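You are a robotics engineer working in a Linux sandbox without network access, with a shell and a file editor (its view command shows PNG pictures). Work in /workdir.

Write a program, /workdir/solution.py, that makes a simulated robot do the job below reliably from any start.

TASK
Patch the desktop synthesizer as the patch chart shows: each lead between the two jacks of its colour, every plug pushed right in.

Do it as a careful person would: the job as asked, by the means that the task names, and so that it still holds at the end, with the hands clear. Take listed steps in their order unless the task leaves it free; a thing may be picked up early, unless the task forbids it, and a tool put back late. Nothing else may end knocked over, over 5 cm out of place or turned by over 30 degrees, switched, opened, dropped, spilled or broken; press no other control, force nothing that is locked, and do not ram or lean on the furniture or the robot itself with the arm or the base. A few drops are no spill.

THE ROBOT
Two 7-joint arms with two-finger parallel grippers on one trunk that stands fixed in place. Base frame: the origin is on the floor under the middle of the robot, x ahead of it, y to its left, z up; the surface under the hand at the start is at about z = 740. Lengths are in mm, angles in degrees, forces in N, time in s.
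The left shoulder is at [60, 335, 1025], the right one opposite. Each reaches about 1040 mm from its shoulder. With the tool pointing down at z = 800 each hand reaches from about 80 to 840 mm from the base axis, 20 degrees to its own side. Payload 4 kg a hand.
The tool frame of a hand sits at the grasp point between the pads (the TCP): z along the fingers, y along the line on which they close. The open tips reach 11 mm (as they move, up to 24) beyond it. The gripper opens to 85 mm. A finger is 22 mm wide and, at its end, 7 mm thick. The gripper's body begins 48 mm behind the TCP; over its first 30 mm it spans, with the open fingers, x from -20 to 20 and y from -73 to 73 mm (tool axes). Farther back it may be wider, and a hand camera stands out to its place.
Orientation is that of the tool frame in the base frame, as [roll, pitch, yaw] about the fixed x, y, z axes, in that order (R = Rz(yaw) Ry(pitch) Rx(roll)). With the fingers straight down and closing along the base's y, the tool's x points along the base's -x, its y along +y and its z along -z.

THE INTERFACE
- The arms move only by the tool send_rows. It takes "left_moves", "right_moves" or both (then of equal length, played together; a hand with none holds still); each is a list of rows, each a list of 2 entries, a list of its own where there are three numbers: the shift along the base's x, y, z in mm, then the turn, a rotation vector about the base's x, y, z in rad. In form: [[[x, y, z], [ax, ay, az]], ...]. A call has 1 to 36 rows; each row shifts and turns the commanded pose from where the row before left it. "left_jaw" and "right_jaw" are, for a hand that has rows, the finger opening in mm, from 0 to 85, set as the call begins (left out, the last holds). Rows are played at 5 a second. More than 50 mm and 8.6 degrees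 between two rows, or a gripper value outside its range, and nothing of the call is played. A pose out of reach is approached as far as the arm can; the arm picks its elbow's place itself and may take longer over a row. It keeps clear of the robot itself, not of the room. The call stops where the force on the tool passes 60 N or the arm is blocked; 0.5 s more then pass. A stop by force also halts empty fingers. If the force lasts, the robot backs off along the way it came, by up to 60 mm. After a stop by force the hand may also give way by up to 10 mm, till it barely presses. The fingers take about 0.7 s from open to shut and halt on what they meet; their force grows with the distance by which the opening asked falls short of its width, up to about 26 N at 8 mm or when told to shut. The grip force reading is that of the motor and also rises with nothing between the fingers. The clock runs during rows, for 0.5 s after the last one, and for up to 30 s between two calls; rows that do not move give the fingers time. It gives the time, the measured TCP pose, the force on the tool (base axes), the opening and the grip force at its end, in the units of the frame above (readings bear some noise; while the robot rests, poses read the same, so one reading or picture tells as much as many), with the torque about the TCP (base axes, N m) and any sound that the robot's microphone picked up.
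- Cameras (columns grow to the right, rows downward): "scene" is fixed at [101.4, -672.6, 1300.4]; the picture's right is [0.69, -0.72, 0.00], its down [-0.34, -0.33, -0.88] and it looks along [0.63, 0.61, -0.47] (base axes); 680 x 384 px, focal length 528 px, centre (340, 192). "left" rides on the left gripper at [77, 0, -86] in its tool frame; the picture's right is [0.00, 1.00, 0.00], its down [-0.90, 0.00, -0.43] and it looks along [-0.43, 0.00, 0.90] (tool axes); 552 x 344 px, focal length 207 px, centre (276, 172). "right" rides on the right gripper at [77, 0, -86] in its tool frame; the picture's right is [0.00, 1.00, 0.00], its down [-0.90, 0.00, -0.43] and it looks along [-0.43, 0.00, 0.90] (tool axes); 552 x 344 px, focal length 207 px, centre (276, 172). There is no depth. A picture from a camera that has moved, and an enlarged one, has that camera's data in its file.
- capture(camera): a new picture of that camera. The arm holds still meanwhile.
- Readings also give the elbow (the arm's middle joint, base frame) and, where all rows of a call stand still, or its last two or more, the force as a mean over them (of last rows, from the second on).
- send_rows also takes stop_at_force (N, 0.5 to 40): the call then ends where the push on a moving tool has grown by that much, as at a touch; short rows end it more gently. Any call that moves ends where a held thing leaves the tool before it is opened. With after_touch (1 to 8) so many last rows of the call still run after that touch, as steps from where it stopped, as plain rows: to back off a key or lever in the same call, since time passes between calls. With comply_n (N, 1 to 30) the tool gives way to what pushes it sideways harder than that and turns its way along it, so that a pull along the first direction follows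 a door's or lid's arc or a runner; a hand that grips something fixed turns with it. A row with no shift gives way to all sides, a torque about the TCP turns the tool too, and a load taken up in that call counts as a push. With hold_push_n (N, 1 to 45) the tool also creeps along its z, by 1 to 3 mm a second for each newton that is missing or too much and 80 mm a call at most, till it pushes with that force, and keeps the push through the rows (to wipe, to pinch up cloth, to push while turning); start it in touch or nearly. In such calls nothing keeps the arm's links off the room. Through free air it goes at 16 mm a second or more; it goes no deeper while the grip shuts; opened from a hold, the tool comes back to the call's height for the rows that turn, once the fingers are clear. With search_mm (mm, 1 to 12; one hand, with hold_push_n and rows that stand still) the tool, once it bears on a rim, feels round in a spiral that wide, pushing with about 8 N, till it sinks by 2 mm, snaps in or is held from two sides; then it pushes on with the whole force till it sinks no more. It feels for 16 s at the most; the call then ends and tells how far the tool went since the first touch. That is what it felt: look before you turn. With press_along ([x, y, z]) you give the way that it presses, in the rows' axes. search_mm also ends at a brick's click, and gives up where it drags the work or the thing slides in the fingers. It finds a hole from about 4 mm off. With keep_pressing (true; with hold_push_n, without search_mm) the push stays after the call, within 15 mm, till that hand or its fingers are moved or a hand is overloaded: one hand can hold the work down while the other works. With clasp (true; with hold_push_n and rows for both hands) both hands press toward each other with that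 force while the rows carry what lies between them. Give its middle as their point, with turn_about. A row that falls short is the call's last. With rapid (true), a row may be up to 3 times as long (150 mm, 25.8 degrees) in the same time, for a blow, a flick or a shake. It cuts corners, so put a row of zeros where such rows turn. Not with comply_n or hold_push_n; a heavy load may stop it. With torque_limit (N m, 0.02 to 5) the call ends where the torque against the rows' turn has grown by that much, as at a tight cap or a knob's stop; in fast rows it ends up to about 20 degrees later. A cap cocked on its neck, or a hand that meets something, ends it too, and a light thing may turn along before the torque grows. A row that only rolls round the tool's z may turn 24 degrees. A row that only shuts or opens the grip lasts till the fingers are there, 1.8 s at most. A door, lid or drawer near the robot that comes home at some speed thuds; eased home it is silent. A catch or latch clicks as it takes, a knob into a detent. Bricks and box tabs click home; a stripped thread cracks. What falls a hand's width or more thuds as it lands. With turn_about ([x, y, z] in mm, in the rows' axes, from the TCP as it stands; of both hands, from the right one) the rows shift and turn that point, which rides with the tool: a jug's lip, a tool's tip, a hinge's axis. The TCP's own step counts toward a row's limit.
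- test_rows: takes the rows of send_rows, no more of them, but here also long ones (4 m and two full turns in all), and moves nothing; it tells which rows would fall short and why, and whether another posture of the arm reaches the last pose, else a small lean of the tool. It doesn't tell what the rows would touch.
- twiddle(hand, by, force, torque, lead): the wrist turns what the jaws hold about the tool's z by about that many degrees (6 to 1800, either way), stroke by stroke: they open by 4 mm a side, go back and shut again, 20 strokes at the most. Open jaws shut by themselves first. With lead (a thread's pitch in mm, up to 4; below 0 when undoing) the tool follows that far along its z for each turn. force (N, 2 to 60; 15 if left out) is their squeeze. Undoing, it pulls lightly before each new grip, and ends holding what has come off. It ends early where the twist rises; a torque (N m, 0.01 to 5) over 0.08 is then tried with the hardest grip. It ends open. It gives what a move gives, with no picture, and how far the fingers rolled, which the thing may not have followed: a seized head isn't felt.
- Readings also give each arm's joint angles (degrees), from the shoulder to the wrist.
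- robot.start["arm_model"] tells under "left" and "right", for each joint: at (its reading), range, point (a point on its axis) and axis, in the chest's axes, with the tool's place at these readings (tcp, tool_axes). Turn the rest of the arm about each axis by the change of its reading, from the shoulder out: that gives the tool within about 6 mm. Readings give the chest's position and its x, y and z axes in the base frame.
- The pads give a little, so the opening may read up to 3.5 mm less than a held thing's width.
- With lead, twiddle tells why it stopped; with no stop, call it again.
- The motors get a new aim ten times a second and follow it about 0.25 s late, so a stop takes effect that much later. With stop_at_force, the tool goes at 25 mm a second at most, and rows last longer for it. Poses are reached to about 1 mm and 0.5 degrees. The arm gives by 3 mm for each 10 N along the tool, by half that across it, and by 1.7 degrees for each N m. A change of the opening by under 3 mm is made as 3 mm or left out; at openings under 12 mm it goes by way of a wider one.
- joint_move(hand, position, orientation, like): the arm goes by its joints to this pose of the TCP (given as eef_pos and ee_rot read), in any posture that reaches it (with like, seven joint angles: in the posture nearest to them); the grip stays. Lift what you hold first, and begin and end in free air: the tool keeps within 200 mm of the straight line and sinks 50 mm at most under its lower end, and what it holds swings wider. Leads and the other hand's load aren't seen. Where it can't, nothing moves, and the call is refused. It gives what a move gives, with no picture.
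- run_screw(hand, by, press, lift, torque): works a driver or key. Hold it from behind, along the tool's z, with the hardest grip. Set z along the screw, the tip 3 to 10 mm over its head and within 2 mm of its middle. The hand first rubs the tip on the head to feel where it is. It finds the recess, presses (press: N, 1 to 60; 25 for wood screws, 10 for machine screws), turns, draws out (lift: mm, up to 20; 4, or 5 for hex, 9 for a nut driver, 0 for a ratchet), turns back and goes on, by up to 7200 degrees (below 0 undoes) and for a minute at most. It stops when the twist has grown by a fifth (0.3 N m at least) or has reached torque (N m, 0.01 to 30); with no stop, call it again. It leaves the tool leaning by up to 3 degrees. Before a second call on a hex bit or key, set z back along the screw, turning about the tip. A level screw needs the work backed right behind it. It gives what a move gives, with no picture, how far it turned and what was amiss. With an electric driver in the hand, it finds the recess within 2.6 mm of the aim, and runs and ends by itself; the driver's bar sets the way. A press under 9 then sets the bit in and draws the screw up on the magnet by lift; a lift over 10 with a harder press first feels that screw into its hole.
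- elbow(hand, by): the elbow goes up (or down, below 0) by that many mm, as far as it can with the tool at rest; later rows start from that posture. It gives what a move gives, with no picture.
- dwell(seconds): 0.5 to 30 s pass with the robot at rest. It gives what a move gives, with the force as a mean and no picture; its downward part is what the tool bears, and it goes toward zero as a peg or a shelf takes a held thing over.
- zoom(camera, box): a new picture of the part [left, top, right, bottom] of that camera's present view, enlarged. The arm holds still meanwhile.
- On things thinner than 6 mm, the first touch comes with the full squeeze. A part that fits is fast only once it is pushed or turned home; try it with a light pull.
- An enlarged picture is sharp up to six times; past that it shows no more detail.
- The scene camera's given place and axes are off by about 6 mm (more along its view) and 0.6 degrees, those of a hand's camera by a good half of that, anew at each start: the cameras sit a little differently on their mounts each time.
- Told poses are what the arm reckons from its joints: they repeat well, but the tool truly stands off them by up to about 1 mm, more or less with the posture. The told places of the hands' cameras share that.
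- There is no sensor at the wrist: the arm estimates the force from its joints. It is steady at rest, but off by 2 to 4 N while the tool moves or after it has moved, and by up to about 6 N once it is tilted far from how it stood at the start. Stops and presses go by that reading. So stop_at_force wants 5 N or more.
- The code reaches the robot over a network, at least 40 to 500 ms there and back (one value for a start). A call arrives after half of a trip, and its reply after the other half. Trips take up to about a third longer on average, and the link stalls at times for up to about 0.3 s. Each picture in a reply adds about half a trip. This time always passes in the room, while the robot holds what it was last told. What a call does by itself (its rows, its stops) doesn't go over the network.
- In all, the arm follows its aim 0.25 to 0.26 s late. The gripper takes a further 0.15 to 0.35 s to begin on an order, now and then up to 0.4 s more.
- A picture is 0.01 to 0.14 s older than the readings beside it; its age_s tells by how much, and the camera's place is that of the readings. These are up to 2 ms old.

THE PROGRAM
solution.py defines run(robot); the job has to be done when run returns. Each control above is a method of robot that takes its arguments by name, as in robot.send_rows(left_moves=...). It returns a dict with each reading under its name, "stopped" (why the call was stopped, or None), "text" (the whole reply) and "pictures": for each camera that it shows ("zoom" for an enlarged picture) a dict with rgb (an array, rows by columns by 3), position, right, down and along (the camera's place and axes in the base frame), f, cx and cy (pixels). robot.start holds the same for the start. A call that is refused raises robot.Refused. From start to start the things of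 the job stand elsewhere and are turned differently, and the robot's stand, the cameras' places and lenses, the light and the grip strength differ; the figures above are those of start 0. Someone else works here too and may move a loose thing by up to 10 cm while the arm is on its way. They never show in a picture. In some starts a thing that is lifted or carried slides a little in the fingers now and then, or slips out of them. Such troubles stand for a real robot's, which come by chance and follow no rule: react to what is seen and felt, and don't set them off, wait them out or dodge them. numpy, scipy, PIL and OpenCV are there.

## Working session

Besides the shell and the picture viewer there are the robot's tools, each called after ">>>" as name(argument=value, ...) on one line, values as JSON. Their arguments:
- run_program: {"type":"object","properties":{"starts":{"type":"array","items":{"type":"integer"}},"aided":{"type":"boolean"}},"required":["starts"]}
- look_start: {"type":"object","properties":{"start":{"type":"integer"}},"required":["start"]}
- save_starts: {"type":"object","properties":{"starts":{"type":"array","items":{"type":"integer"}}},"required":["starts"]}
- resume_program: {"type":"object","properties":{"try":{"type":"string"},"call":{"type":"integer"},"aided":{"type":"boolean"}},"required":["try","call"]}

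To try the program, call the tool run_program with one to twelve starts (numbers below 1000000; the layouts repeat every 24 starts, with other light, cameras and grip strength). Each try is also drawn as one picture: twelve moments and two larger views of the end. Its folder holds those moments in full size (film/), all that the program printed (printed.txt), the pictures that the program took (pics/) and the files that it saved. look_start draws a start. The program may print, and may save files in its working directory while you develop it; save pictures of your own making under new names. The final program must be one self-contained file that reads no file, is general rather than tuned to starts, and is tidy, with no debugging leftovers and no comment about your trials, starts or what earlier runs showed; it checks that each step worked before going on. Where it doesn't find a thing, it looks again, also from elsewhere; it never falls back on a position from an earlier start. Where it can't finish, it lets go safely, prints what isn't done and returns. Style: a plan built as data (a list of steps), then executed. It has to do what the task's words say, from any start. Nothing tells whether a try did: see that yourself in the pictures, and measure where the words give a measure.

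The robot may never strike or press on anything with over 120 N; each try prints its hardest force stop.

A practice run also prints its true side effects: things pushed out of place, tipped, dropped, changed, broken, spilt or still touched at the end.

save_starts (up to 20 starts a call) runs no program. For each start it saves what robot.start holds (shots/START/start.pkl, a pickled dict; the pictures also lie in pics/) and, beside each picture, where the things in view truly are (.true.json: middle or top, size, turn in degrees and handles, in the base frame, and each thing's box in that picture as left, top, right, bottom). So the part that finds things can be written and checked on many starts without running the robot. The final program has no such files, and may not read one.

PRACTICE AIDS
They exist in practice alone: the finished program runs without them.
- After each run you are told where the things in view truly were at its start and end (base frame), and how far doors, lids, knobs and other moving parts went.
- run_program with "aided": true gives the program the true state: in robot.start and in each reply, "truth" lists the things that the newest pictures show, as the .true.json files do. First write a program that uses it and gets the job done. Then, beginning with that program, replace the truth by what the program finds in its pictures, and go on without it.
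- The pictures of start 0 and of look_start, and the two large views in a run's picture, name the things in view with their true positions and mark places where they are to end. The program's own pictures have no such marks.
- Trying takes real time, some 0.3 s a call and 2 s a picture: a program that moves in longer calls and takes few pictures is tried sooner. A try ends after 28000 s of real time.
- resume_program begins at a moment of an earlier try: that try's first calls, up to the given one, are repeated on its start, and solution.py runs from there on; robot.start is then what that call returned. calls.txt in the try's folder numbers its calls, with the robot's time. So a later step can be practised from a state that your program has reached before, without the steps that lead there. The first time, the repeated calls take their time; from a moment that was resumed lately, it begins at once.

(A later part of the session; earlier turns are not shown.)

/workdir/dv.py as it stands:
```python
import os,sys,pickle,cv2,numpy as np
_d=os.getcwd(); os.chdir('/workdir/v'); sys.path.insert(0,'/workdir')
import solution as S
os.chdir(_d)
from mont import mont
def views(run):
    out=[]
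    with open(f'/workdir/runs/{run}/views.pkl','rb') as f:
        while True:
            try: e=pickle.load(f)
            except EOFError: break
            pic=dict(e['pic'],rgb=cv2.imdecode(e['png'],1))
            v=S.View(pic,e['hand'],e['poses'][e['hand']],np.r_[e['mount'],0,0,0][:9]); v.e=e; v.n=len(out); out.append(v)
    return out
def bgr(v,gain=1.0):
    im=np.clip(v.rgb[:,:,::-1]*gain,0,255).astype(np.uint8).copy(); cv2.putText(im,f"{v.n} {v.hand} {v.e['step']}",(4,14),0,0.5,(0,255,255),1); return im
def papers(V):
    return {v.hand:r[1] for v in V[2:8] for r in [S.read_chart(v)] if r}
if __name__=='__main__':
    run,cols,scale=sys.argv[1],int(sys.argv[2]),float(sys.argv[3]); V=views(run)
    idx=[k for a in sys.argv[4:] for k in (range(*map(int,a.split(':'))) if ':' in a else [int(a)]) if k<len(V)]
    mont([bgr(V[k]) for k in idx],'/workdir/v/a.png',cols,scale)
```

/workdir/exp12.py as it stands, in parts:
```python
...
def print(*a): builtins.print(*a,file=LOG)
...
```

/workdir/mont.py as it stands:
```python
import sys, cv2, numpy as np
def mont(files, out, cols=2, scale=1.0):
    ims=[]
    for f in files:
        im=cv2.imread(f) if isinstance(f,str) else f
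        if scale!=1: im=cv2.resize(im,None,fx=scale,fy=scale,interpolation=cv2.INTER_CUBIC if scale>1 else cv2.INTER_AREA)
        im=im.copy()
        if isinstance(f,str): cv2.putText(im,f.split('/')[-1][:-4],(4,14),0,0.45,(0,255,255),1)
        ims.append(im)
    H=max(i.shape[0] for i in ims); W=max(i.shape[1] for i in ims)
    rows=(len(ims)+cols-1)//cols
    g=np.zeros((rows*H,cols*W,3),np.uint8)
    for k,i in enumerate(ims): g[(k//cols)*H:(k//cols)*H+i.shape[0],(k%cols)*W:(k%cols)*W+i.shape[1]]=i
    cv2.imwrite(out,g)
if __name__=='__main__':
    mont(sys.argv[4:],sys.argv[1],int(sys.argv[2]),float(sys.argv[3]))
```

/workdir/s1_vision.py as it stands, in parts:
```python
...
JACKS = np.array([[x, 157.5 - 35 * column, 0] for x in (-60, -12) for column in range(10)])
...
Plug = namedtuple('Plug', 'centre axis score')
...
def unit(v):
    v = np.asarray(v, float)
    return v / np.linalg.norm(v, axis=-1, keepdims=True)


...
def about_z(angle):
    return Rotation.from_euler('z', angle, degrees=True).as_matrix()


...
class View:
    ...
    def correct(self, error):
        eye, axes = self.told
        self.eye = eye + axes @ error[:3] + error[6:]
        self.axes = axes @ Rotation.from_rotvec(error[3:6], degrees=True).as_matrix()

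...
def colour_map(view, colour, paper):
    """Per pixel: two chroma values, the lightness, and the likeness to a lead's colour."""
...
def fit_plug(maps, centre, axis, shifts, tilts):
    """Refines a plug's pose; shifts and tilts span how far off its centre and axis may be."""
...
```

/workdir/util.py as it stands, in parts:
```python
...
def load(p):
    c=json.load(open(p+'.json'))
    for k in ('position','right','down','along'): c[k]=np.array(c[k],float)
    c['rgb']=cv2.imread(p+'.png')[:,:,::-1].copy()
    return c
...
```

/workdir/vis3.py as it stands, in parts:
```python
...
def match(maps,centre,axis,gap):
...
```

```bash
cd /workdir; cat > t20.py <<'E'
import dv,numpy as np,sys,re,pickle
S=dv.S
np.set_printoptions(precision=1,suppress=True,linewidth=200)
R=[]
for run in sys.argv[1:]:
    log=open(f'runs/{run}/log.txt').read().split('\n')
    V=dv.views(run); paper=dv.papers(V); c0,yaw,err=pickle.load(open(f'v/cal_{run}.pkl','rb'))
    for v in V: v.correct(err[v.hand])
    J=c0+S.JACKS@S.about_z(yaw).T
    st=[]
    with open(f'runs/{run}/states.pkl','rb') as f:
        while True:
            try: st.append(pickle.load(f))
            except EOFError: break
    states={(p[0][1]):s for n,s,m,l,p in st if p[0][0]=='plug_in'}
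    for i,l in enumerate(log):
        m=re.match(r'\s+pic (\d+)',l)
        if m: pic=int(m[1])
        if l.startswith('touched'):
            _,c,h,j,d=l.split(); v=V[pic]; s=states[c]; d=float(d)
            if run.endswith('t10') and pic>80: continue
            _,hc,ha,_=s['held'][h]; kind='p' if np.allclose(hc,S.PICKED_AT) else 'c'
            def pose(v): p,ax=v.e['poses'][h]; return p+err[h][6:],ax
            def local(views):
                out=[]
                for w in views:
                    import copy; u=copy.copy(w); p,ax=pose(w); u.eye=(w.eye-p)@ax; u.axes=ax.T@w.axes
                    out.append((u,S.colour_map(w,c,s['paper'][w.hand])))
                return out
            E=[w for w in V if w.e['step']=='examine '+c]; side=E[1] if h=='left' else E[3]
            be=np.array([ha[2],0,-ha[0]]); p,ax=pose(v); fw=S.unit(ax[:,2]*[1,1,0]); F=np.stack([fw,np.cross(S.UP,fw),S.UP],1)
            own=local([v]); both=local([v,side])
            fits=[S.Plug(hc,ha,0),S.fit_plug(own,hc,ha,[3*ha,[0,.5,0]],[]),S.fit_plug(own,hc,ha,[3*ha,1.5*be,[0,.5,0]],[0.04*be]),S.fit_plug(both,hc,ha,[3*ha,1.5*be,[0,.5,0]],[0.04*be])]
            tips=[(p+ax@(q.centre+26*q.axis)-J[int(j)])@F for q in fits]
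            T=[t for t in v.e['truth'] if c in t['name'] and 'plug' in t['name'] and np.linalg.norm(np.array(t['centre'])-J[int(j)])<50]
            tz=T[0]['centre'][2]-24-800 if T else np.nan
            R.append((run[9:],c[:3],h[0],kind,d,tz,tips,[q.score for q in fits[1:]]))
pickle.dump(R,open('v/t20.pkl','wb'))
for r in sorted(R,key=lambda r:r[4])[::2]: print(*r[:4],round(r[4],1),'z',r[5],*r[6],np.round(np.array(r[7])*100).astype(int))
E
python3 t20.py 017_start10 017_start0 017_start42 017_start27 017_start77 017_start95 017_start61 | sed 's/  */ /g; s/\[ /[/g'
```

```text
0 gre r c -2.3 z 5.0 [0.9 0.5 9.3] [0.9 0.8 7.1] [-7.2 0.8 9.7] [-0.7 0.9 6.8] [25 23 16]
77 gre r c -1.3 z 5.0 [0.1 -1. 8.6] [0.2 -0.1 7.8] [0.6 -0.2 6.3] [-1.3 0.1 6.1] [25 34 25]
42 pin r c -0.7 z nan [-0.8 -0.7 8.2] [-0.8 0.7 7.2] [-14.1 0.5 9.7] [-0.6 0.7 6.2] [22 25 14]
0 pin r c -0.5 z nan [0.3 -0.2 8.5] [0.3 0.2 8.1] [-7.4 0. 9.1] [-7.7 0. 9.1] [11 13 7]
42 gre r c -0.5 z 6.0 [-0.8 -0.8 9.1] [-0.8 0.4 8.9] [5.9 0.3 7.3] [-1.8 0.2 7.8] [60 67 39]
95 ora r c -0.3 z 6.0 [1. 1.5 7. ] [1.1 0.5 6.9] [-0. 0.7 6.8] [4.8 0.8 6.3] [52 56 25]
27 red r p -0.1 z 8.0 [0. 1.1 9.3] [0. -0.1 9.8] [1. -0.1 10. ] [-2.2 0.1 9. ] [73 75 42]
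95 whi l c 0.1 z nan [1.2 -1.4 8. ] [1.2 0.5 9.3] [0.4 0.4 9.5] [3.3 -2.1 6.7] [-1 -1 7]
27 red l c 0.4 z 7.0 [1.4 -1.6 7. ] [1.4 -0.2 7.5] [5.3 -0.4 6.2] [8.7 -0.4 7.2] [84 87 42]
0 red r p 0.7 z 12.0 [1.4 0.1 11.5] [1.4 0.4 12.1] [-3.8 0.7 12.6] [-3.8 0.6 12.6] [72 73 45]
61 pur l c 0.8 z nan [-0.1 -0.1 7.9] [-0.1 -1.6 7.8] [-4.9 -1.7 8.3] [-2.8 -1.7 7.6] [42 47 29]
95 gre r c 0.9 z 8.0 [1.5 1.9 9.1] [1.5 0.3 9.4] [-2.9 0.3 9.9] [-0.1 0.3 9.3] [25 30 12]
10 red r p 1.3 z 11.0 [0.2 0.9 9.3] [0.2 0.3 11.7] [-12.6 0.6 14. ] [0.2 0.4 12.1] [63 66 41]
0 ora l p 1.7 z 7.0 [0.5 0.1 7.5] [0.6 0.6 8. ] [2.3 0.5 6. ] [0. 0.7 7.7] [84 85 51]
95 whi r p 2.1 z nan [0.2 1.9 7.2] [0.2 0.8 10.4] [-3.9 1.1 10.4] [1.4 -1.4 6.4] [4 7 13]
77 gre l p 3.6 z 9.0 [-0.8 0.2 8.1] [-0.8 -1.3 10.8] [-3.8 -1.3 10.6] [-2.2 -1.2 10.6] [49 51 39]
77 red r p 5.1 z 10.0 [-0.8 -0.5 8.5] [-0.8 0.6 10.8] [-0.8 0.6 10.6] [-1.4 0.8 10.7] [77 77 44]
77 yel l c 6.0 z 5.0 [-0.3 -0. 7.8] [-0.3 -1.2 6.6] [2.7 -1.5 4.8] [3. -1.7 4.8] [79 80 39]
42 yel l c 6.3 z 4.0 [-0.2 0.7 7.4] [-0.2 -1.4 6.1] [0.2 -1.4 3.1] [13.4 -1.5 -0. ] [79 79 40]
0 pur l c 6.7 z nan [-0.8 -0.5 7.8] [-0.8 -0.4 8.1] [1.3 -0.5 6.5] [-3.9 -0.3 8. ] [54 59 28]
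95 yel l c 6.8 z 7.0 [1.4 -1.9 6.4] [1.4 -0.8 7.5] [-0.7 -0.8 7.5] [13.1 -0.3 3.4] [71 71 33]
61 yel r p 7.2 z 8.0 [0.1 -0.3 7.5] [0.1 0.1 7.2] [-4.1 -0. 7.5] [-3.1 -0. 7.4] [72 76 46]
0 yel r p 7.2 z 8.0 [0.7 0.1 8.1] [0.7 0.2 8.8] [4.4 0.1 8.2] [0.2 0.2 8.7] [71 73 42]
27 yel r p 7.3 z 8.0 [-0. 0.7 7.7] [-0. -0.5 8.9] [4.6 -0.3 8. ] [-2.4 -0.4 8.5] [78 82 52]
95 ora l p 7.4 z 5.0 [0.7 -1.6 7.1] [0.7 0.1 5.4] [-1.3 0.3 5.8] [-4.4 0.2 5.9] [84 84 47]
77 pin l p 7.6 z nan [-0.4 1. 8. ] [-0.4 -1.2 7.7] [9.5 -1.4 6.3] [0.5 -0.7 9.1] [24 38 22]
10 blu r c 7.7 z 7.0 [-0.2 0.1 7.2] [-0.2 -0.2 8.6] [0.6 -0. 7.8] [-4. -0.1 8.1] [58 60 33]
27 ora l p 7.8 z 6.0 [-0.2 -1.5 7.1] [-0.2 0. 5.7] [-2.6 -0.3 4.4] [-6.7 0. 6.3] [79 84 49]
42 whi l c 8.0 z nan [-0.7 0.7 7.8] [-0.7 -0.6 8.4] [-2.7 -0.6 8.8] [-1.4 -1. 6.1] [1 2 5]
0 red l c 8.0 z 7.0 [-0.7 -0.6 7.7] [-0.7 -0.3 8.6] [1.8 -0.5 6.9] [4.8 -0.5 6.4] [71 72 34]
10 yel l c 8.1 z 8.0 [0.1 -1.3 9.2] [0.1 -1.6 9.1] [-1.3 -1.6 8.9] [8.1 -1.6 5.3] [68 70 35]
10 ora l p 8.2 z 7.0 [0. -0.6 9. ] [0. -1.2 7. ] [5.5 -1.2 4.8] [-0.8 -1.1 6.9] [85 85 58]
95 red l c 8.4 z 7.0 [1.8 -1.3 7. ] [1.8 0.3 8.7] [15.5 0.4 4.5] [16.1 0.4 3.7] [75 73 37]
10 yel r p 8.5 z 7.0 [-0.7 0.9 7. ] [-0.7 0.2 6.3] [-1.5 0.1 6.4] [-2.6 0.3 7.2] [73 73 49]
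61 blu r c 8.8 z 7.0 [-0. 0.4 7.3] [-0. 0.4 8.3] [1. 0.6 6.8] [-3.5 0.6 7.5] [61 64 35]
27 gre l p 9.0 z 7.0 [-0.2 -1.2 7.1] [-0.2 0.6 8.4] [1.7 0.6 7. ] [-2.4 0.7 7.9] [47 47 24]
42 yel r p 9.1 z 8.0 [-0.4 -1.2 9.2] [-0.4 -0.5 9.1] [1.9 -0.6 6.7] [-0.6 -0.4 9.3] [76 81 46]
42 ora l p 9.2 z 10.0 [-0.8 0.3 7.7] [-0.8 -1. 11.1] [11.3 -1.1 7.2] [0.1 -1. 10.2] [84 85 50]
27 pur r p 9.2 z nan [0.5 1.3 7.6] [0.5 0.5 8.3] [-0. 0.5 7.5] [-1.8 0.4 8. ] [51 52 37]
27 ora r c 9.4 z 7.0 [0.4 0.7 7.3] [0.4 -0.5 6.6] [3.9 -0.5 4.9] [7.4 -0.4 3.8] [77 80 40]
27 pin l p 9.5 z nan [0.9 -0.6 6.8] [0.9 0.6 8.1] [-5.8 0.6 9.5] [1.8 0.6 8.5] [52 61 31]
61 ora l p 10.3 z 9.0 [-0.4 0.3 8.8] [-0.4 -1.1 9.2] [8.7 -1.3 6. ] [1.2 -1. 9.2] [80 84 49]
0 blu l p 10.5 z 9.0 [-0.3 -0.7 7.6] [-0.3 -0.5 10. ] [-4.8 -0.4 10.3] [2.3 -0.3 9.8] [79 81 53]
0 pur r p 10.6 z nan [0.3 0.4 8. ] [0.3 1.5 9.3] [0.4 1.5 8.7] [0.6 1.4 8.7] [41 41 28]
10 blu l p 10.8 z 9.0 [-0.1 0.1 9.1] [-0.1 -0.7 8.4] [0.7 -0.6 8.1] [-0.5 -0.4 9.4] [78 77 47]
0 whi r p 10.9 z nan [0.7 -0.2 8.2] [0.7 0.3 10.7] [-6.5 0.3 11.6] [-0.2 -1.2 5.4] [3 7 14]
0 gre l p 11.0 z 10.0 [-0.3 -0.8 7.6] [-0.3 -0.6 10.8] [-3. -0.3 10.3] [-2. -0.4 10.1] [28 27 16]
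42 gre l p 11.7 z 10.0 [-1.2 0.3 8.7] [-1.2 -1.6 11.4] [-4.1 -1.6 11.2] [-1.9 -1.6 10.9] [41 43 23]
```

```bash
cd /workdir; cat > t21.py <<'E'
import dv,numpy as np,sys,re,pickle
S=dv.S
np.set_printoptions(precision=1,suppress=True,linewidth=200)
for run in sys.argv[1:]:
    log=open(f'runs/{run}/log.txt').read().split('\n')
    V=dv.views(run); c0,yaw,err=pickle.load(open(f'v/cal_{run}.pkl','rb'))
    st=[]
    with open(f'runs/{run}/states.pkl','rb') as f:
        while True:
            try: st.append(pickle.load(f))
            except EOFError: break
    for n,s,m,l,p in st:
        if p[0][0]!='plug_in' or p[0][1] in('white','pink','purple'): continue
        c=p[0][1]; h=[h for h in s['held'] if not np.allclose(s['held'][h][1],S.PICKED_AT)][0]; _,hc,ha,_=s['held'][h]
        def tr(v):
            p,ax=v.e['poses'][h]; T=sorted([t for t in v.e['truth'] if t['name']==c+' patch plug'],key=lambda t:np.linalg.norm(np.array(t['centre'])-p))
            return T[0] if T else None
        C=[v for v in V if v.e['step']=='catch '+c][-2:]; E=[v for v in V if v.e['step']=='examine '+c][0]
        for v in C: v.correct(err[v.hand])
        t=tr(C[-1]); e=tr(E); p,ax=E.e['poses'][h]; loc=(np.array(e['centre'])-p-err[h][6:])@ax; be=S.BESIDE_PIN
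        q=S.fit_plug([(v,S.colour_map(v,c,s['paper'][v.hand])) for v in C],np.array(t['centre'],float),-S.UP,2.5*np.eye(3),0.06*np.eye(3)[:2])
        a=C[-1].e['poses'][h][1]; fw=S.unit(a[:,2]*[1,1,0]); F=np.stack([fw,np.cross(S.UP,fw),S.UP],1)
        d=loc-(hc-2*ha)
        print(run[9:],c[:3],h[0],'n',len([v for v in V if v.e['step']=='catch '+c])//2,'hang tilt',t['tilt'],'fit',np.degrees(q.axis@F)[:2],'err',(q.centre-2*q.axis-t['centre'])@F,'| assumed',round(np.degrees(np.arctan2(ha[0],ha[2]))-35,1),'true',e['tilt'],'along %.1f beside %.1f'%(d@ha,d@be))
E
python3 t21.py 017_start10 017_start0 017_start42 017_start27 017_start77 017_start95 | sed 's/  */ /g; s/\[ /[/g'
```

```text
10 yel l n 2 hang tilt 0 fit [1.9 -5.6] err [0.8 1.5 8.7] | assumed 3.7 true 2 along 5.7 beside 1.1
10 ora r n 2 hang tilt 1 fit [-5.7 1.5] err [0.8 -1.5 8.7] | assumed -1.1 true 1 along 5.1 beside 0.0
10 blu r n 2 hang tilt 2 fit [-2.1 0.4] err [-0.8 -0.6 5.6] | assumed 2.2 true 3 along 4.4 beside -0.7
10 red l n 2 hang tilt 3 fit [-4.1 -0. ] err [0.7 -0.8 6.1] | assumed 6.0 true 3 along 6.6 beside 1.0
10 gre r n 2 hang tilt 2 fit [-3.4 0.1] err [-0.6 0.5 5.8] | assumed 3.6 true 2 along 5.7 beside -0.4
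0 yel l n 2 hang tilt 2 fit [-1.7 0.6] err [-0.4 0.3 4.9] | assumed 0.5 true 2 along 4.9 beside -0.9
0 ora r n 2 hang tilt 2 fit [-5.7 1.5] err [0.8 -1.5 8.7] | assumed 2.6 true 2 along 6.4 beside -0.3
0 blu r n 2 hang tilt 3 fit [-2.8 -0.2] err [-0.3 0.4 5.9] | assumed 2.1 true 3 along 7.5 beside -0.5
0 red l n 2 hang tilt 3 fit [-2.6 0.9] err [0.1 -0.3 5.1] | assumed 1.4 true 3 along 4.5 beside -0.7
0 gre r n 4 hang tilt 4 fit [-4.6 -1.1] err [-0.4 0.2 6.1] | assumed 6.7 true 4 along 7.2 beside -0.5
42 yel l n 7 hang tilt 2 fit [-2.8 0.4] err [1. -0.9 6.9] | assumed 2.6 true 3 along 9.0 beside -0.4
42 ora r n 2 hang tilt 3 fit [-5. 0.4] err [-0.8 -0.2 7.6] | assumed 5.3 true 3 along 9.1 beside -2.1
42 blu r n 2 hang tilt 1 fit [-5.7 1.5] err [0.8 -1.5 8.7] | assumed 3.1 true 2 along 8.1 beside -2.6
42 red l n 2 hang tilt 2 fit [1.9 -5.5] err [0.8 1.5 8.7] | assumed 2.5 true 2 along 8.4 beside -0.6
42 gre r n 6 hang tilt 2 fit [-5.7 1.5] err [0.8 -1.5 8.7] | assumed 1.3 true 5 along 7.6 beside -2.8
27 ora r n 2 hang tilt 4 fit [-3.6 -0.6] err [1.3 -0.6 5.3] | assumed 3.8 true 4 along 4.7 beside 2.4
27 yel l n 2 hang tilt 2 fit [-2.7 0.6] err [-0.7 1.3 6.2] | assumed 3.3 true 2 along 4.3 beside 1.0
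27 blu r n 2 hang tilt 1 fit [-5.7 1.5] err [0.8 -1.5 8.7] | assumed 3.1 true 2 along 5.9 beside 3.3
27 red l n 3 hang tilt 3 fit [-3.7 0.3] err [-0.6 0.4 5.1] | assumed 3.8 true 3 along 3.3 beside 0.8
27 gre r n 3 hang tilt 3 fit [-4.4 -0.9] err [1.3 -0.5 5.1] | assumed 4.5 true 3 along 5.4 beside 2.6
77 ora r n 2 hang tilt 2 fit [-5.7 1.4] err [0.8 -1.5 8.7] | assumed 3.2 true 2 along 6.8 beside 0.5
77 yel l n 2 hang tilt 2 fit [-1.7 0.4] err [-0.9 -0.6 5.9] | assumed 1.2 true 1 along 7.7 beside -0.7
77 blu r n 2 hang tilt 1 fit [-5.7 1.5] err [0.8 -1.5 8.7] | assumed 2.8 true 2 along 9.1 beside -0.5
77 red l n 3 hang tilt 3 fit [-2.2 1.1] err [-0.4 0.5 6.2] | assumed 2.3 true 3 along 7.1 beside -1.0
77 gre r n 6 hang tilt 2 fit [-3.1 0.5] err [-0.1 1. 6.8] | assumed 3.7 true 2 along 8.1 beside -0.6
95 yel l n 2 hang tilt 4 fit [-3.9 -0.7] err [0.4 1.5 5. ] | assumed 4.5 true 4 along 3.6 beside 3.0
95 ora r n 2 hang tilt 2 fit [-5.7 1.4] err [0.8 -1.5 8.7] | assumed 5.7 true 2 along 4.1 beside 1.9
95 blu r n 2 hang tilt 1 fit [-5.7 1.5] err [0.8 -1.5 8.7] | assumed 2.5 true 3 along 4.8 beside 2.2
95 red l n 3 hang tilt 3 fit [-3.5 0.9] err [0.8 1.3 5. ] | assumed 4.2 true 3 along 3.2 beside 2.4
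95 gre r n 2 hang tilt 0 fit [-5.7 1.4] err [0.8 -1.5 8.7] | assumed 5.0 true 2 along 3.7 beside 1.2
```

```bash
cd /workdir; python3 - <<'E'
import pickle
s=pickle.load(open('shots/0/start.pkl','rb'))
m=s['arm_model']['left']; print(m.keys() if isinstance(m,dict) else type(m)); 
print([j['range'] for j in m['joints']] if 'joints' in m else m)
E
grep -B7 ">> pin\|>> gre" runs/025_start32/log.txt | cut -c1-330 | sed 's/ F \[.*w / /'; grep -B7 ">> ora\|>> yel" runs/025_start32/log.txt | grep " t " | sed 's/ F \[.*w / /'
```

```text
dict_keys(['at', 'range', 'point', 'axis', 'slides', 'tcp', 'tool_axes'])
{'at': [0.31, 14.23, -30.47, 81.35, 7.07, 86.41, 149.43], 'range': [[-175.0, 175.0], [-126.0, 126.0], [-175.0, 175.0], [2.0, 145.0], [-175.0, 175.0], [-117.0, 117.0], [-175.0, 175.0]], 'point': [[60.0, 330.0, -128.4], [60.0, 335.4, 0.0], [111.8, 341.5, 203.9], [160.3, 335.7, 408.6], [336.5, 224.8, 396.1], [427.5, 171.0, 389.4], [427.1, 170.7, 221.9]], 'axis': [[0.0, 0.0, -1.0], [0.0054, 1.0, 0.0], [0.2459, -0.0013, 0.9693], [0.4962, 0.8592, -0.1247], [0.8602, -0.506, -0.0638], [0.5069, 0.862, -0.0019], [-0.0019, -0.0011, -1.0]], 'slides': [False, False, False, False, False, False, False], 'tcp': [426.8, 170.5, 79.9], 'tool_axes': [[-1.0, -0.0019, 0.0019], [-0.0019, 1.0, -0.0011], [-0.0019, -0.0011, -1.0]]}
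   t 207.7 r [539.8, -138.9, 1021.1] [-179.9, 25.0, -179.8] 59.9 q [-18, 33, -73, 97, 57, 64, 110]
   t 213.8 l [650.8, 520.5, 824.1] [-180.0, -55.2, -86.5] 30.5 q [-43, 92, -79, 15, 29, 107, 108]
  pic 19 left real 429
   t 216.7 l [654.9, 478.3, 777.4] [179.7, -55.2, -85.5] 30.5 q [-47, 95, -80, 31, 30, 94, 104]
   t 220.4 l [618.3, 389.3, 1197.5] [-179.9, -54.7, -85.3] 11.5 q [-42, 61, -90, 27, 17, 110, 72]
   t 222.3 l [608.8, 399.1, 1198.9] [-163.4, -44.4, -110.1] 11.5 q [-37, 56, -69, 19, 6, 118, 95]
   !! None ['left hand out of reach, approached as far as the arm can: row 5 (row 5: joint 6 at its end (1 is at the shoulder); short by 5.0 mm and 6.0 degrees)']
>> pin 49 1 0 w 12 turn 6 moved 1 swing 
--
   t 269.0 r [539.6, -139.3, 1020.3] [-179.8, 24.9, 179.9] 59.9 q [-20, 41, -84, 97, 66, 73, 104]
   t 274.9 l [584.0, 525.7, 824.1] [179.8, -55.5, -94.0] 30.5 q [-51, 87, -64, 32, 16, 105, 115]
  pic 21 left real 608
   t 277.8 l [580.4, 481.5, 777.0] [-179.8, -54.9, -93.5] 30.5 q [-54, 89, -65, 46, 19, 92, 112]
   t 280.9 l [572.1, 408.2, 1197.3] [179.6, -54.6, -92.4] 11.5 q [-44, 58, -78, 27, 4, 117, 80]
   t 282.4 l [571.7, 415.7, 1200.2] [-170.0, -51.5, -103.5] 11.5 q [-45, 56, -69, 27, -1, 117, 90]
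   !! None ['left hand out of reach, approached as far as the arm can: row 4 (row 4: joint 6 at its end (1 is at the shoulder); short by 2.0 mm and 4.0 degrees)']
>> gre 49 1 0 w 12 turn 0 moved 1 swing 2
   t 46.3 l [540.5, 399.9, 1021.0] [179.7, 24.9, -179.9] 85.1 q [-66, 43, -94, 104, 60, 64, 138]
   t 46.3 r [539.2, -139.1, 1021.6] [-180.0, 25.1, -179.9] 85.1 q [10, 17, -25, 98, 28, 47, 132]
   t 52.3 r [780.3, -89.0, 823.0] [179.8, -55.1, 84.0] 30.5 q [-9, 78, -30, 39, -28, 64, 100]
   t 55.1 r [783.5, -42.7, 777.0] [180.0, -55.1, 83.8] 30.5 q [-4, 83, -30, 35, -29, 61, 100]
   t 58.4 r [699.6, 12.2, 1197.2] [-180.0, -54.7, 83.4] 11.5 q [1, 50, -30, 30, -27, 80, 66]
   t 63.9 r [519.9, 77.9, 1215.6] [-179.7, 34.8, -142.1] 11.5 q [26, 20, -28, 64, 18, 65, 166]
   t 80.1 r [540.1, -139.0, 1020.4] [179.8, 25.1, -179.9] 59.9 q [-13, 26, -60, 98, 48, 57, 116]
   t 86.2 l [774.7, 506.3, 824.3] [-179.5, -54.6, -59.3] 30.0 q [-46, 88, -69, 33, 16, 72, 89]
   t 89.0 l [798.0, 469.0, 777.0] [179.8, -55.3, -59.3] 30.0 q [-41, 92, -69, 29, 15, 70, 91]
   t 92.7 l [749.5, 377.7, 1197.6] [179.8, -55.1, -59.9] 10.9 q [-37, 58, -74, 26, 11, 87, 61]
   t 98.8 l [519.0, 291.3, 1215.7] [179.9, 34.8, 141.9] 10.9 q [-58, 50, -126, 82, 54, 88, 169]
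```

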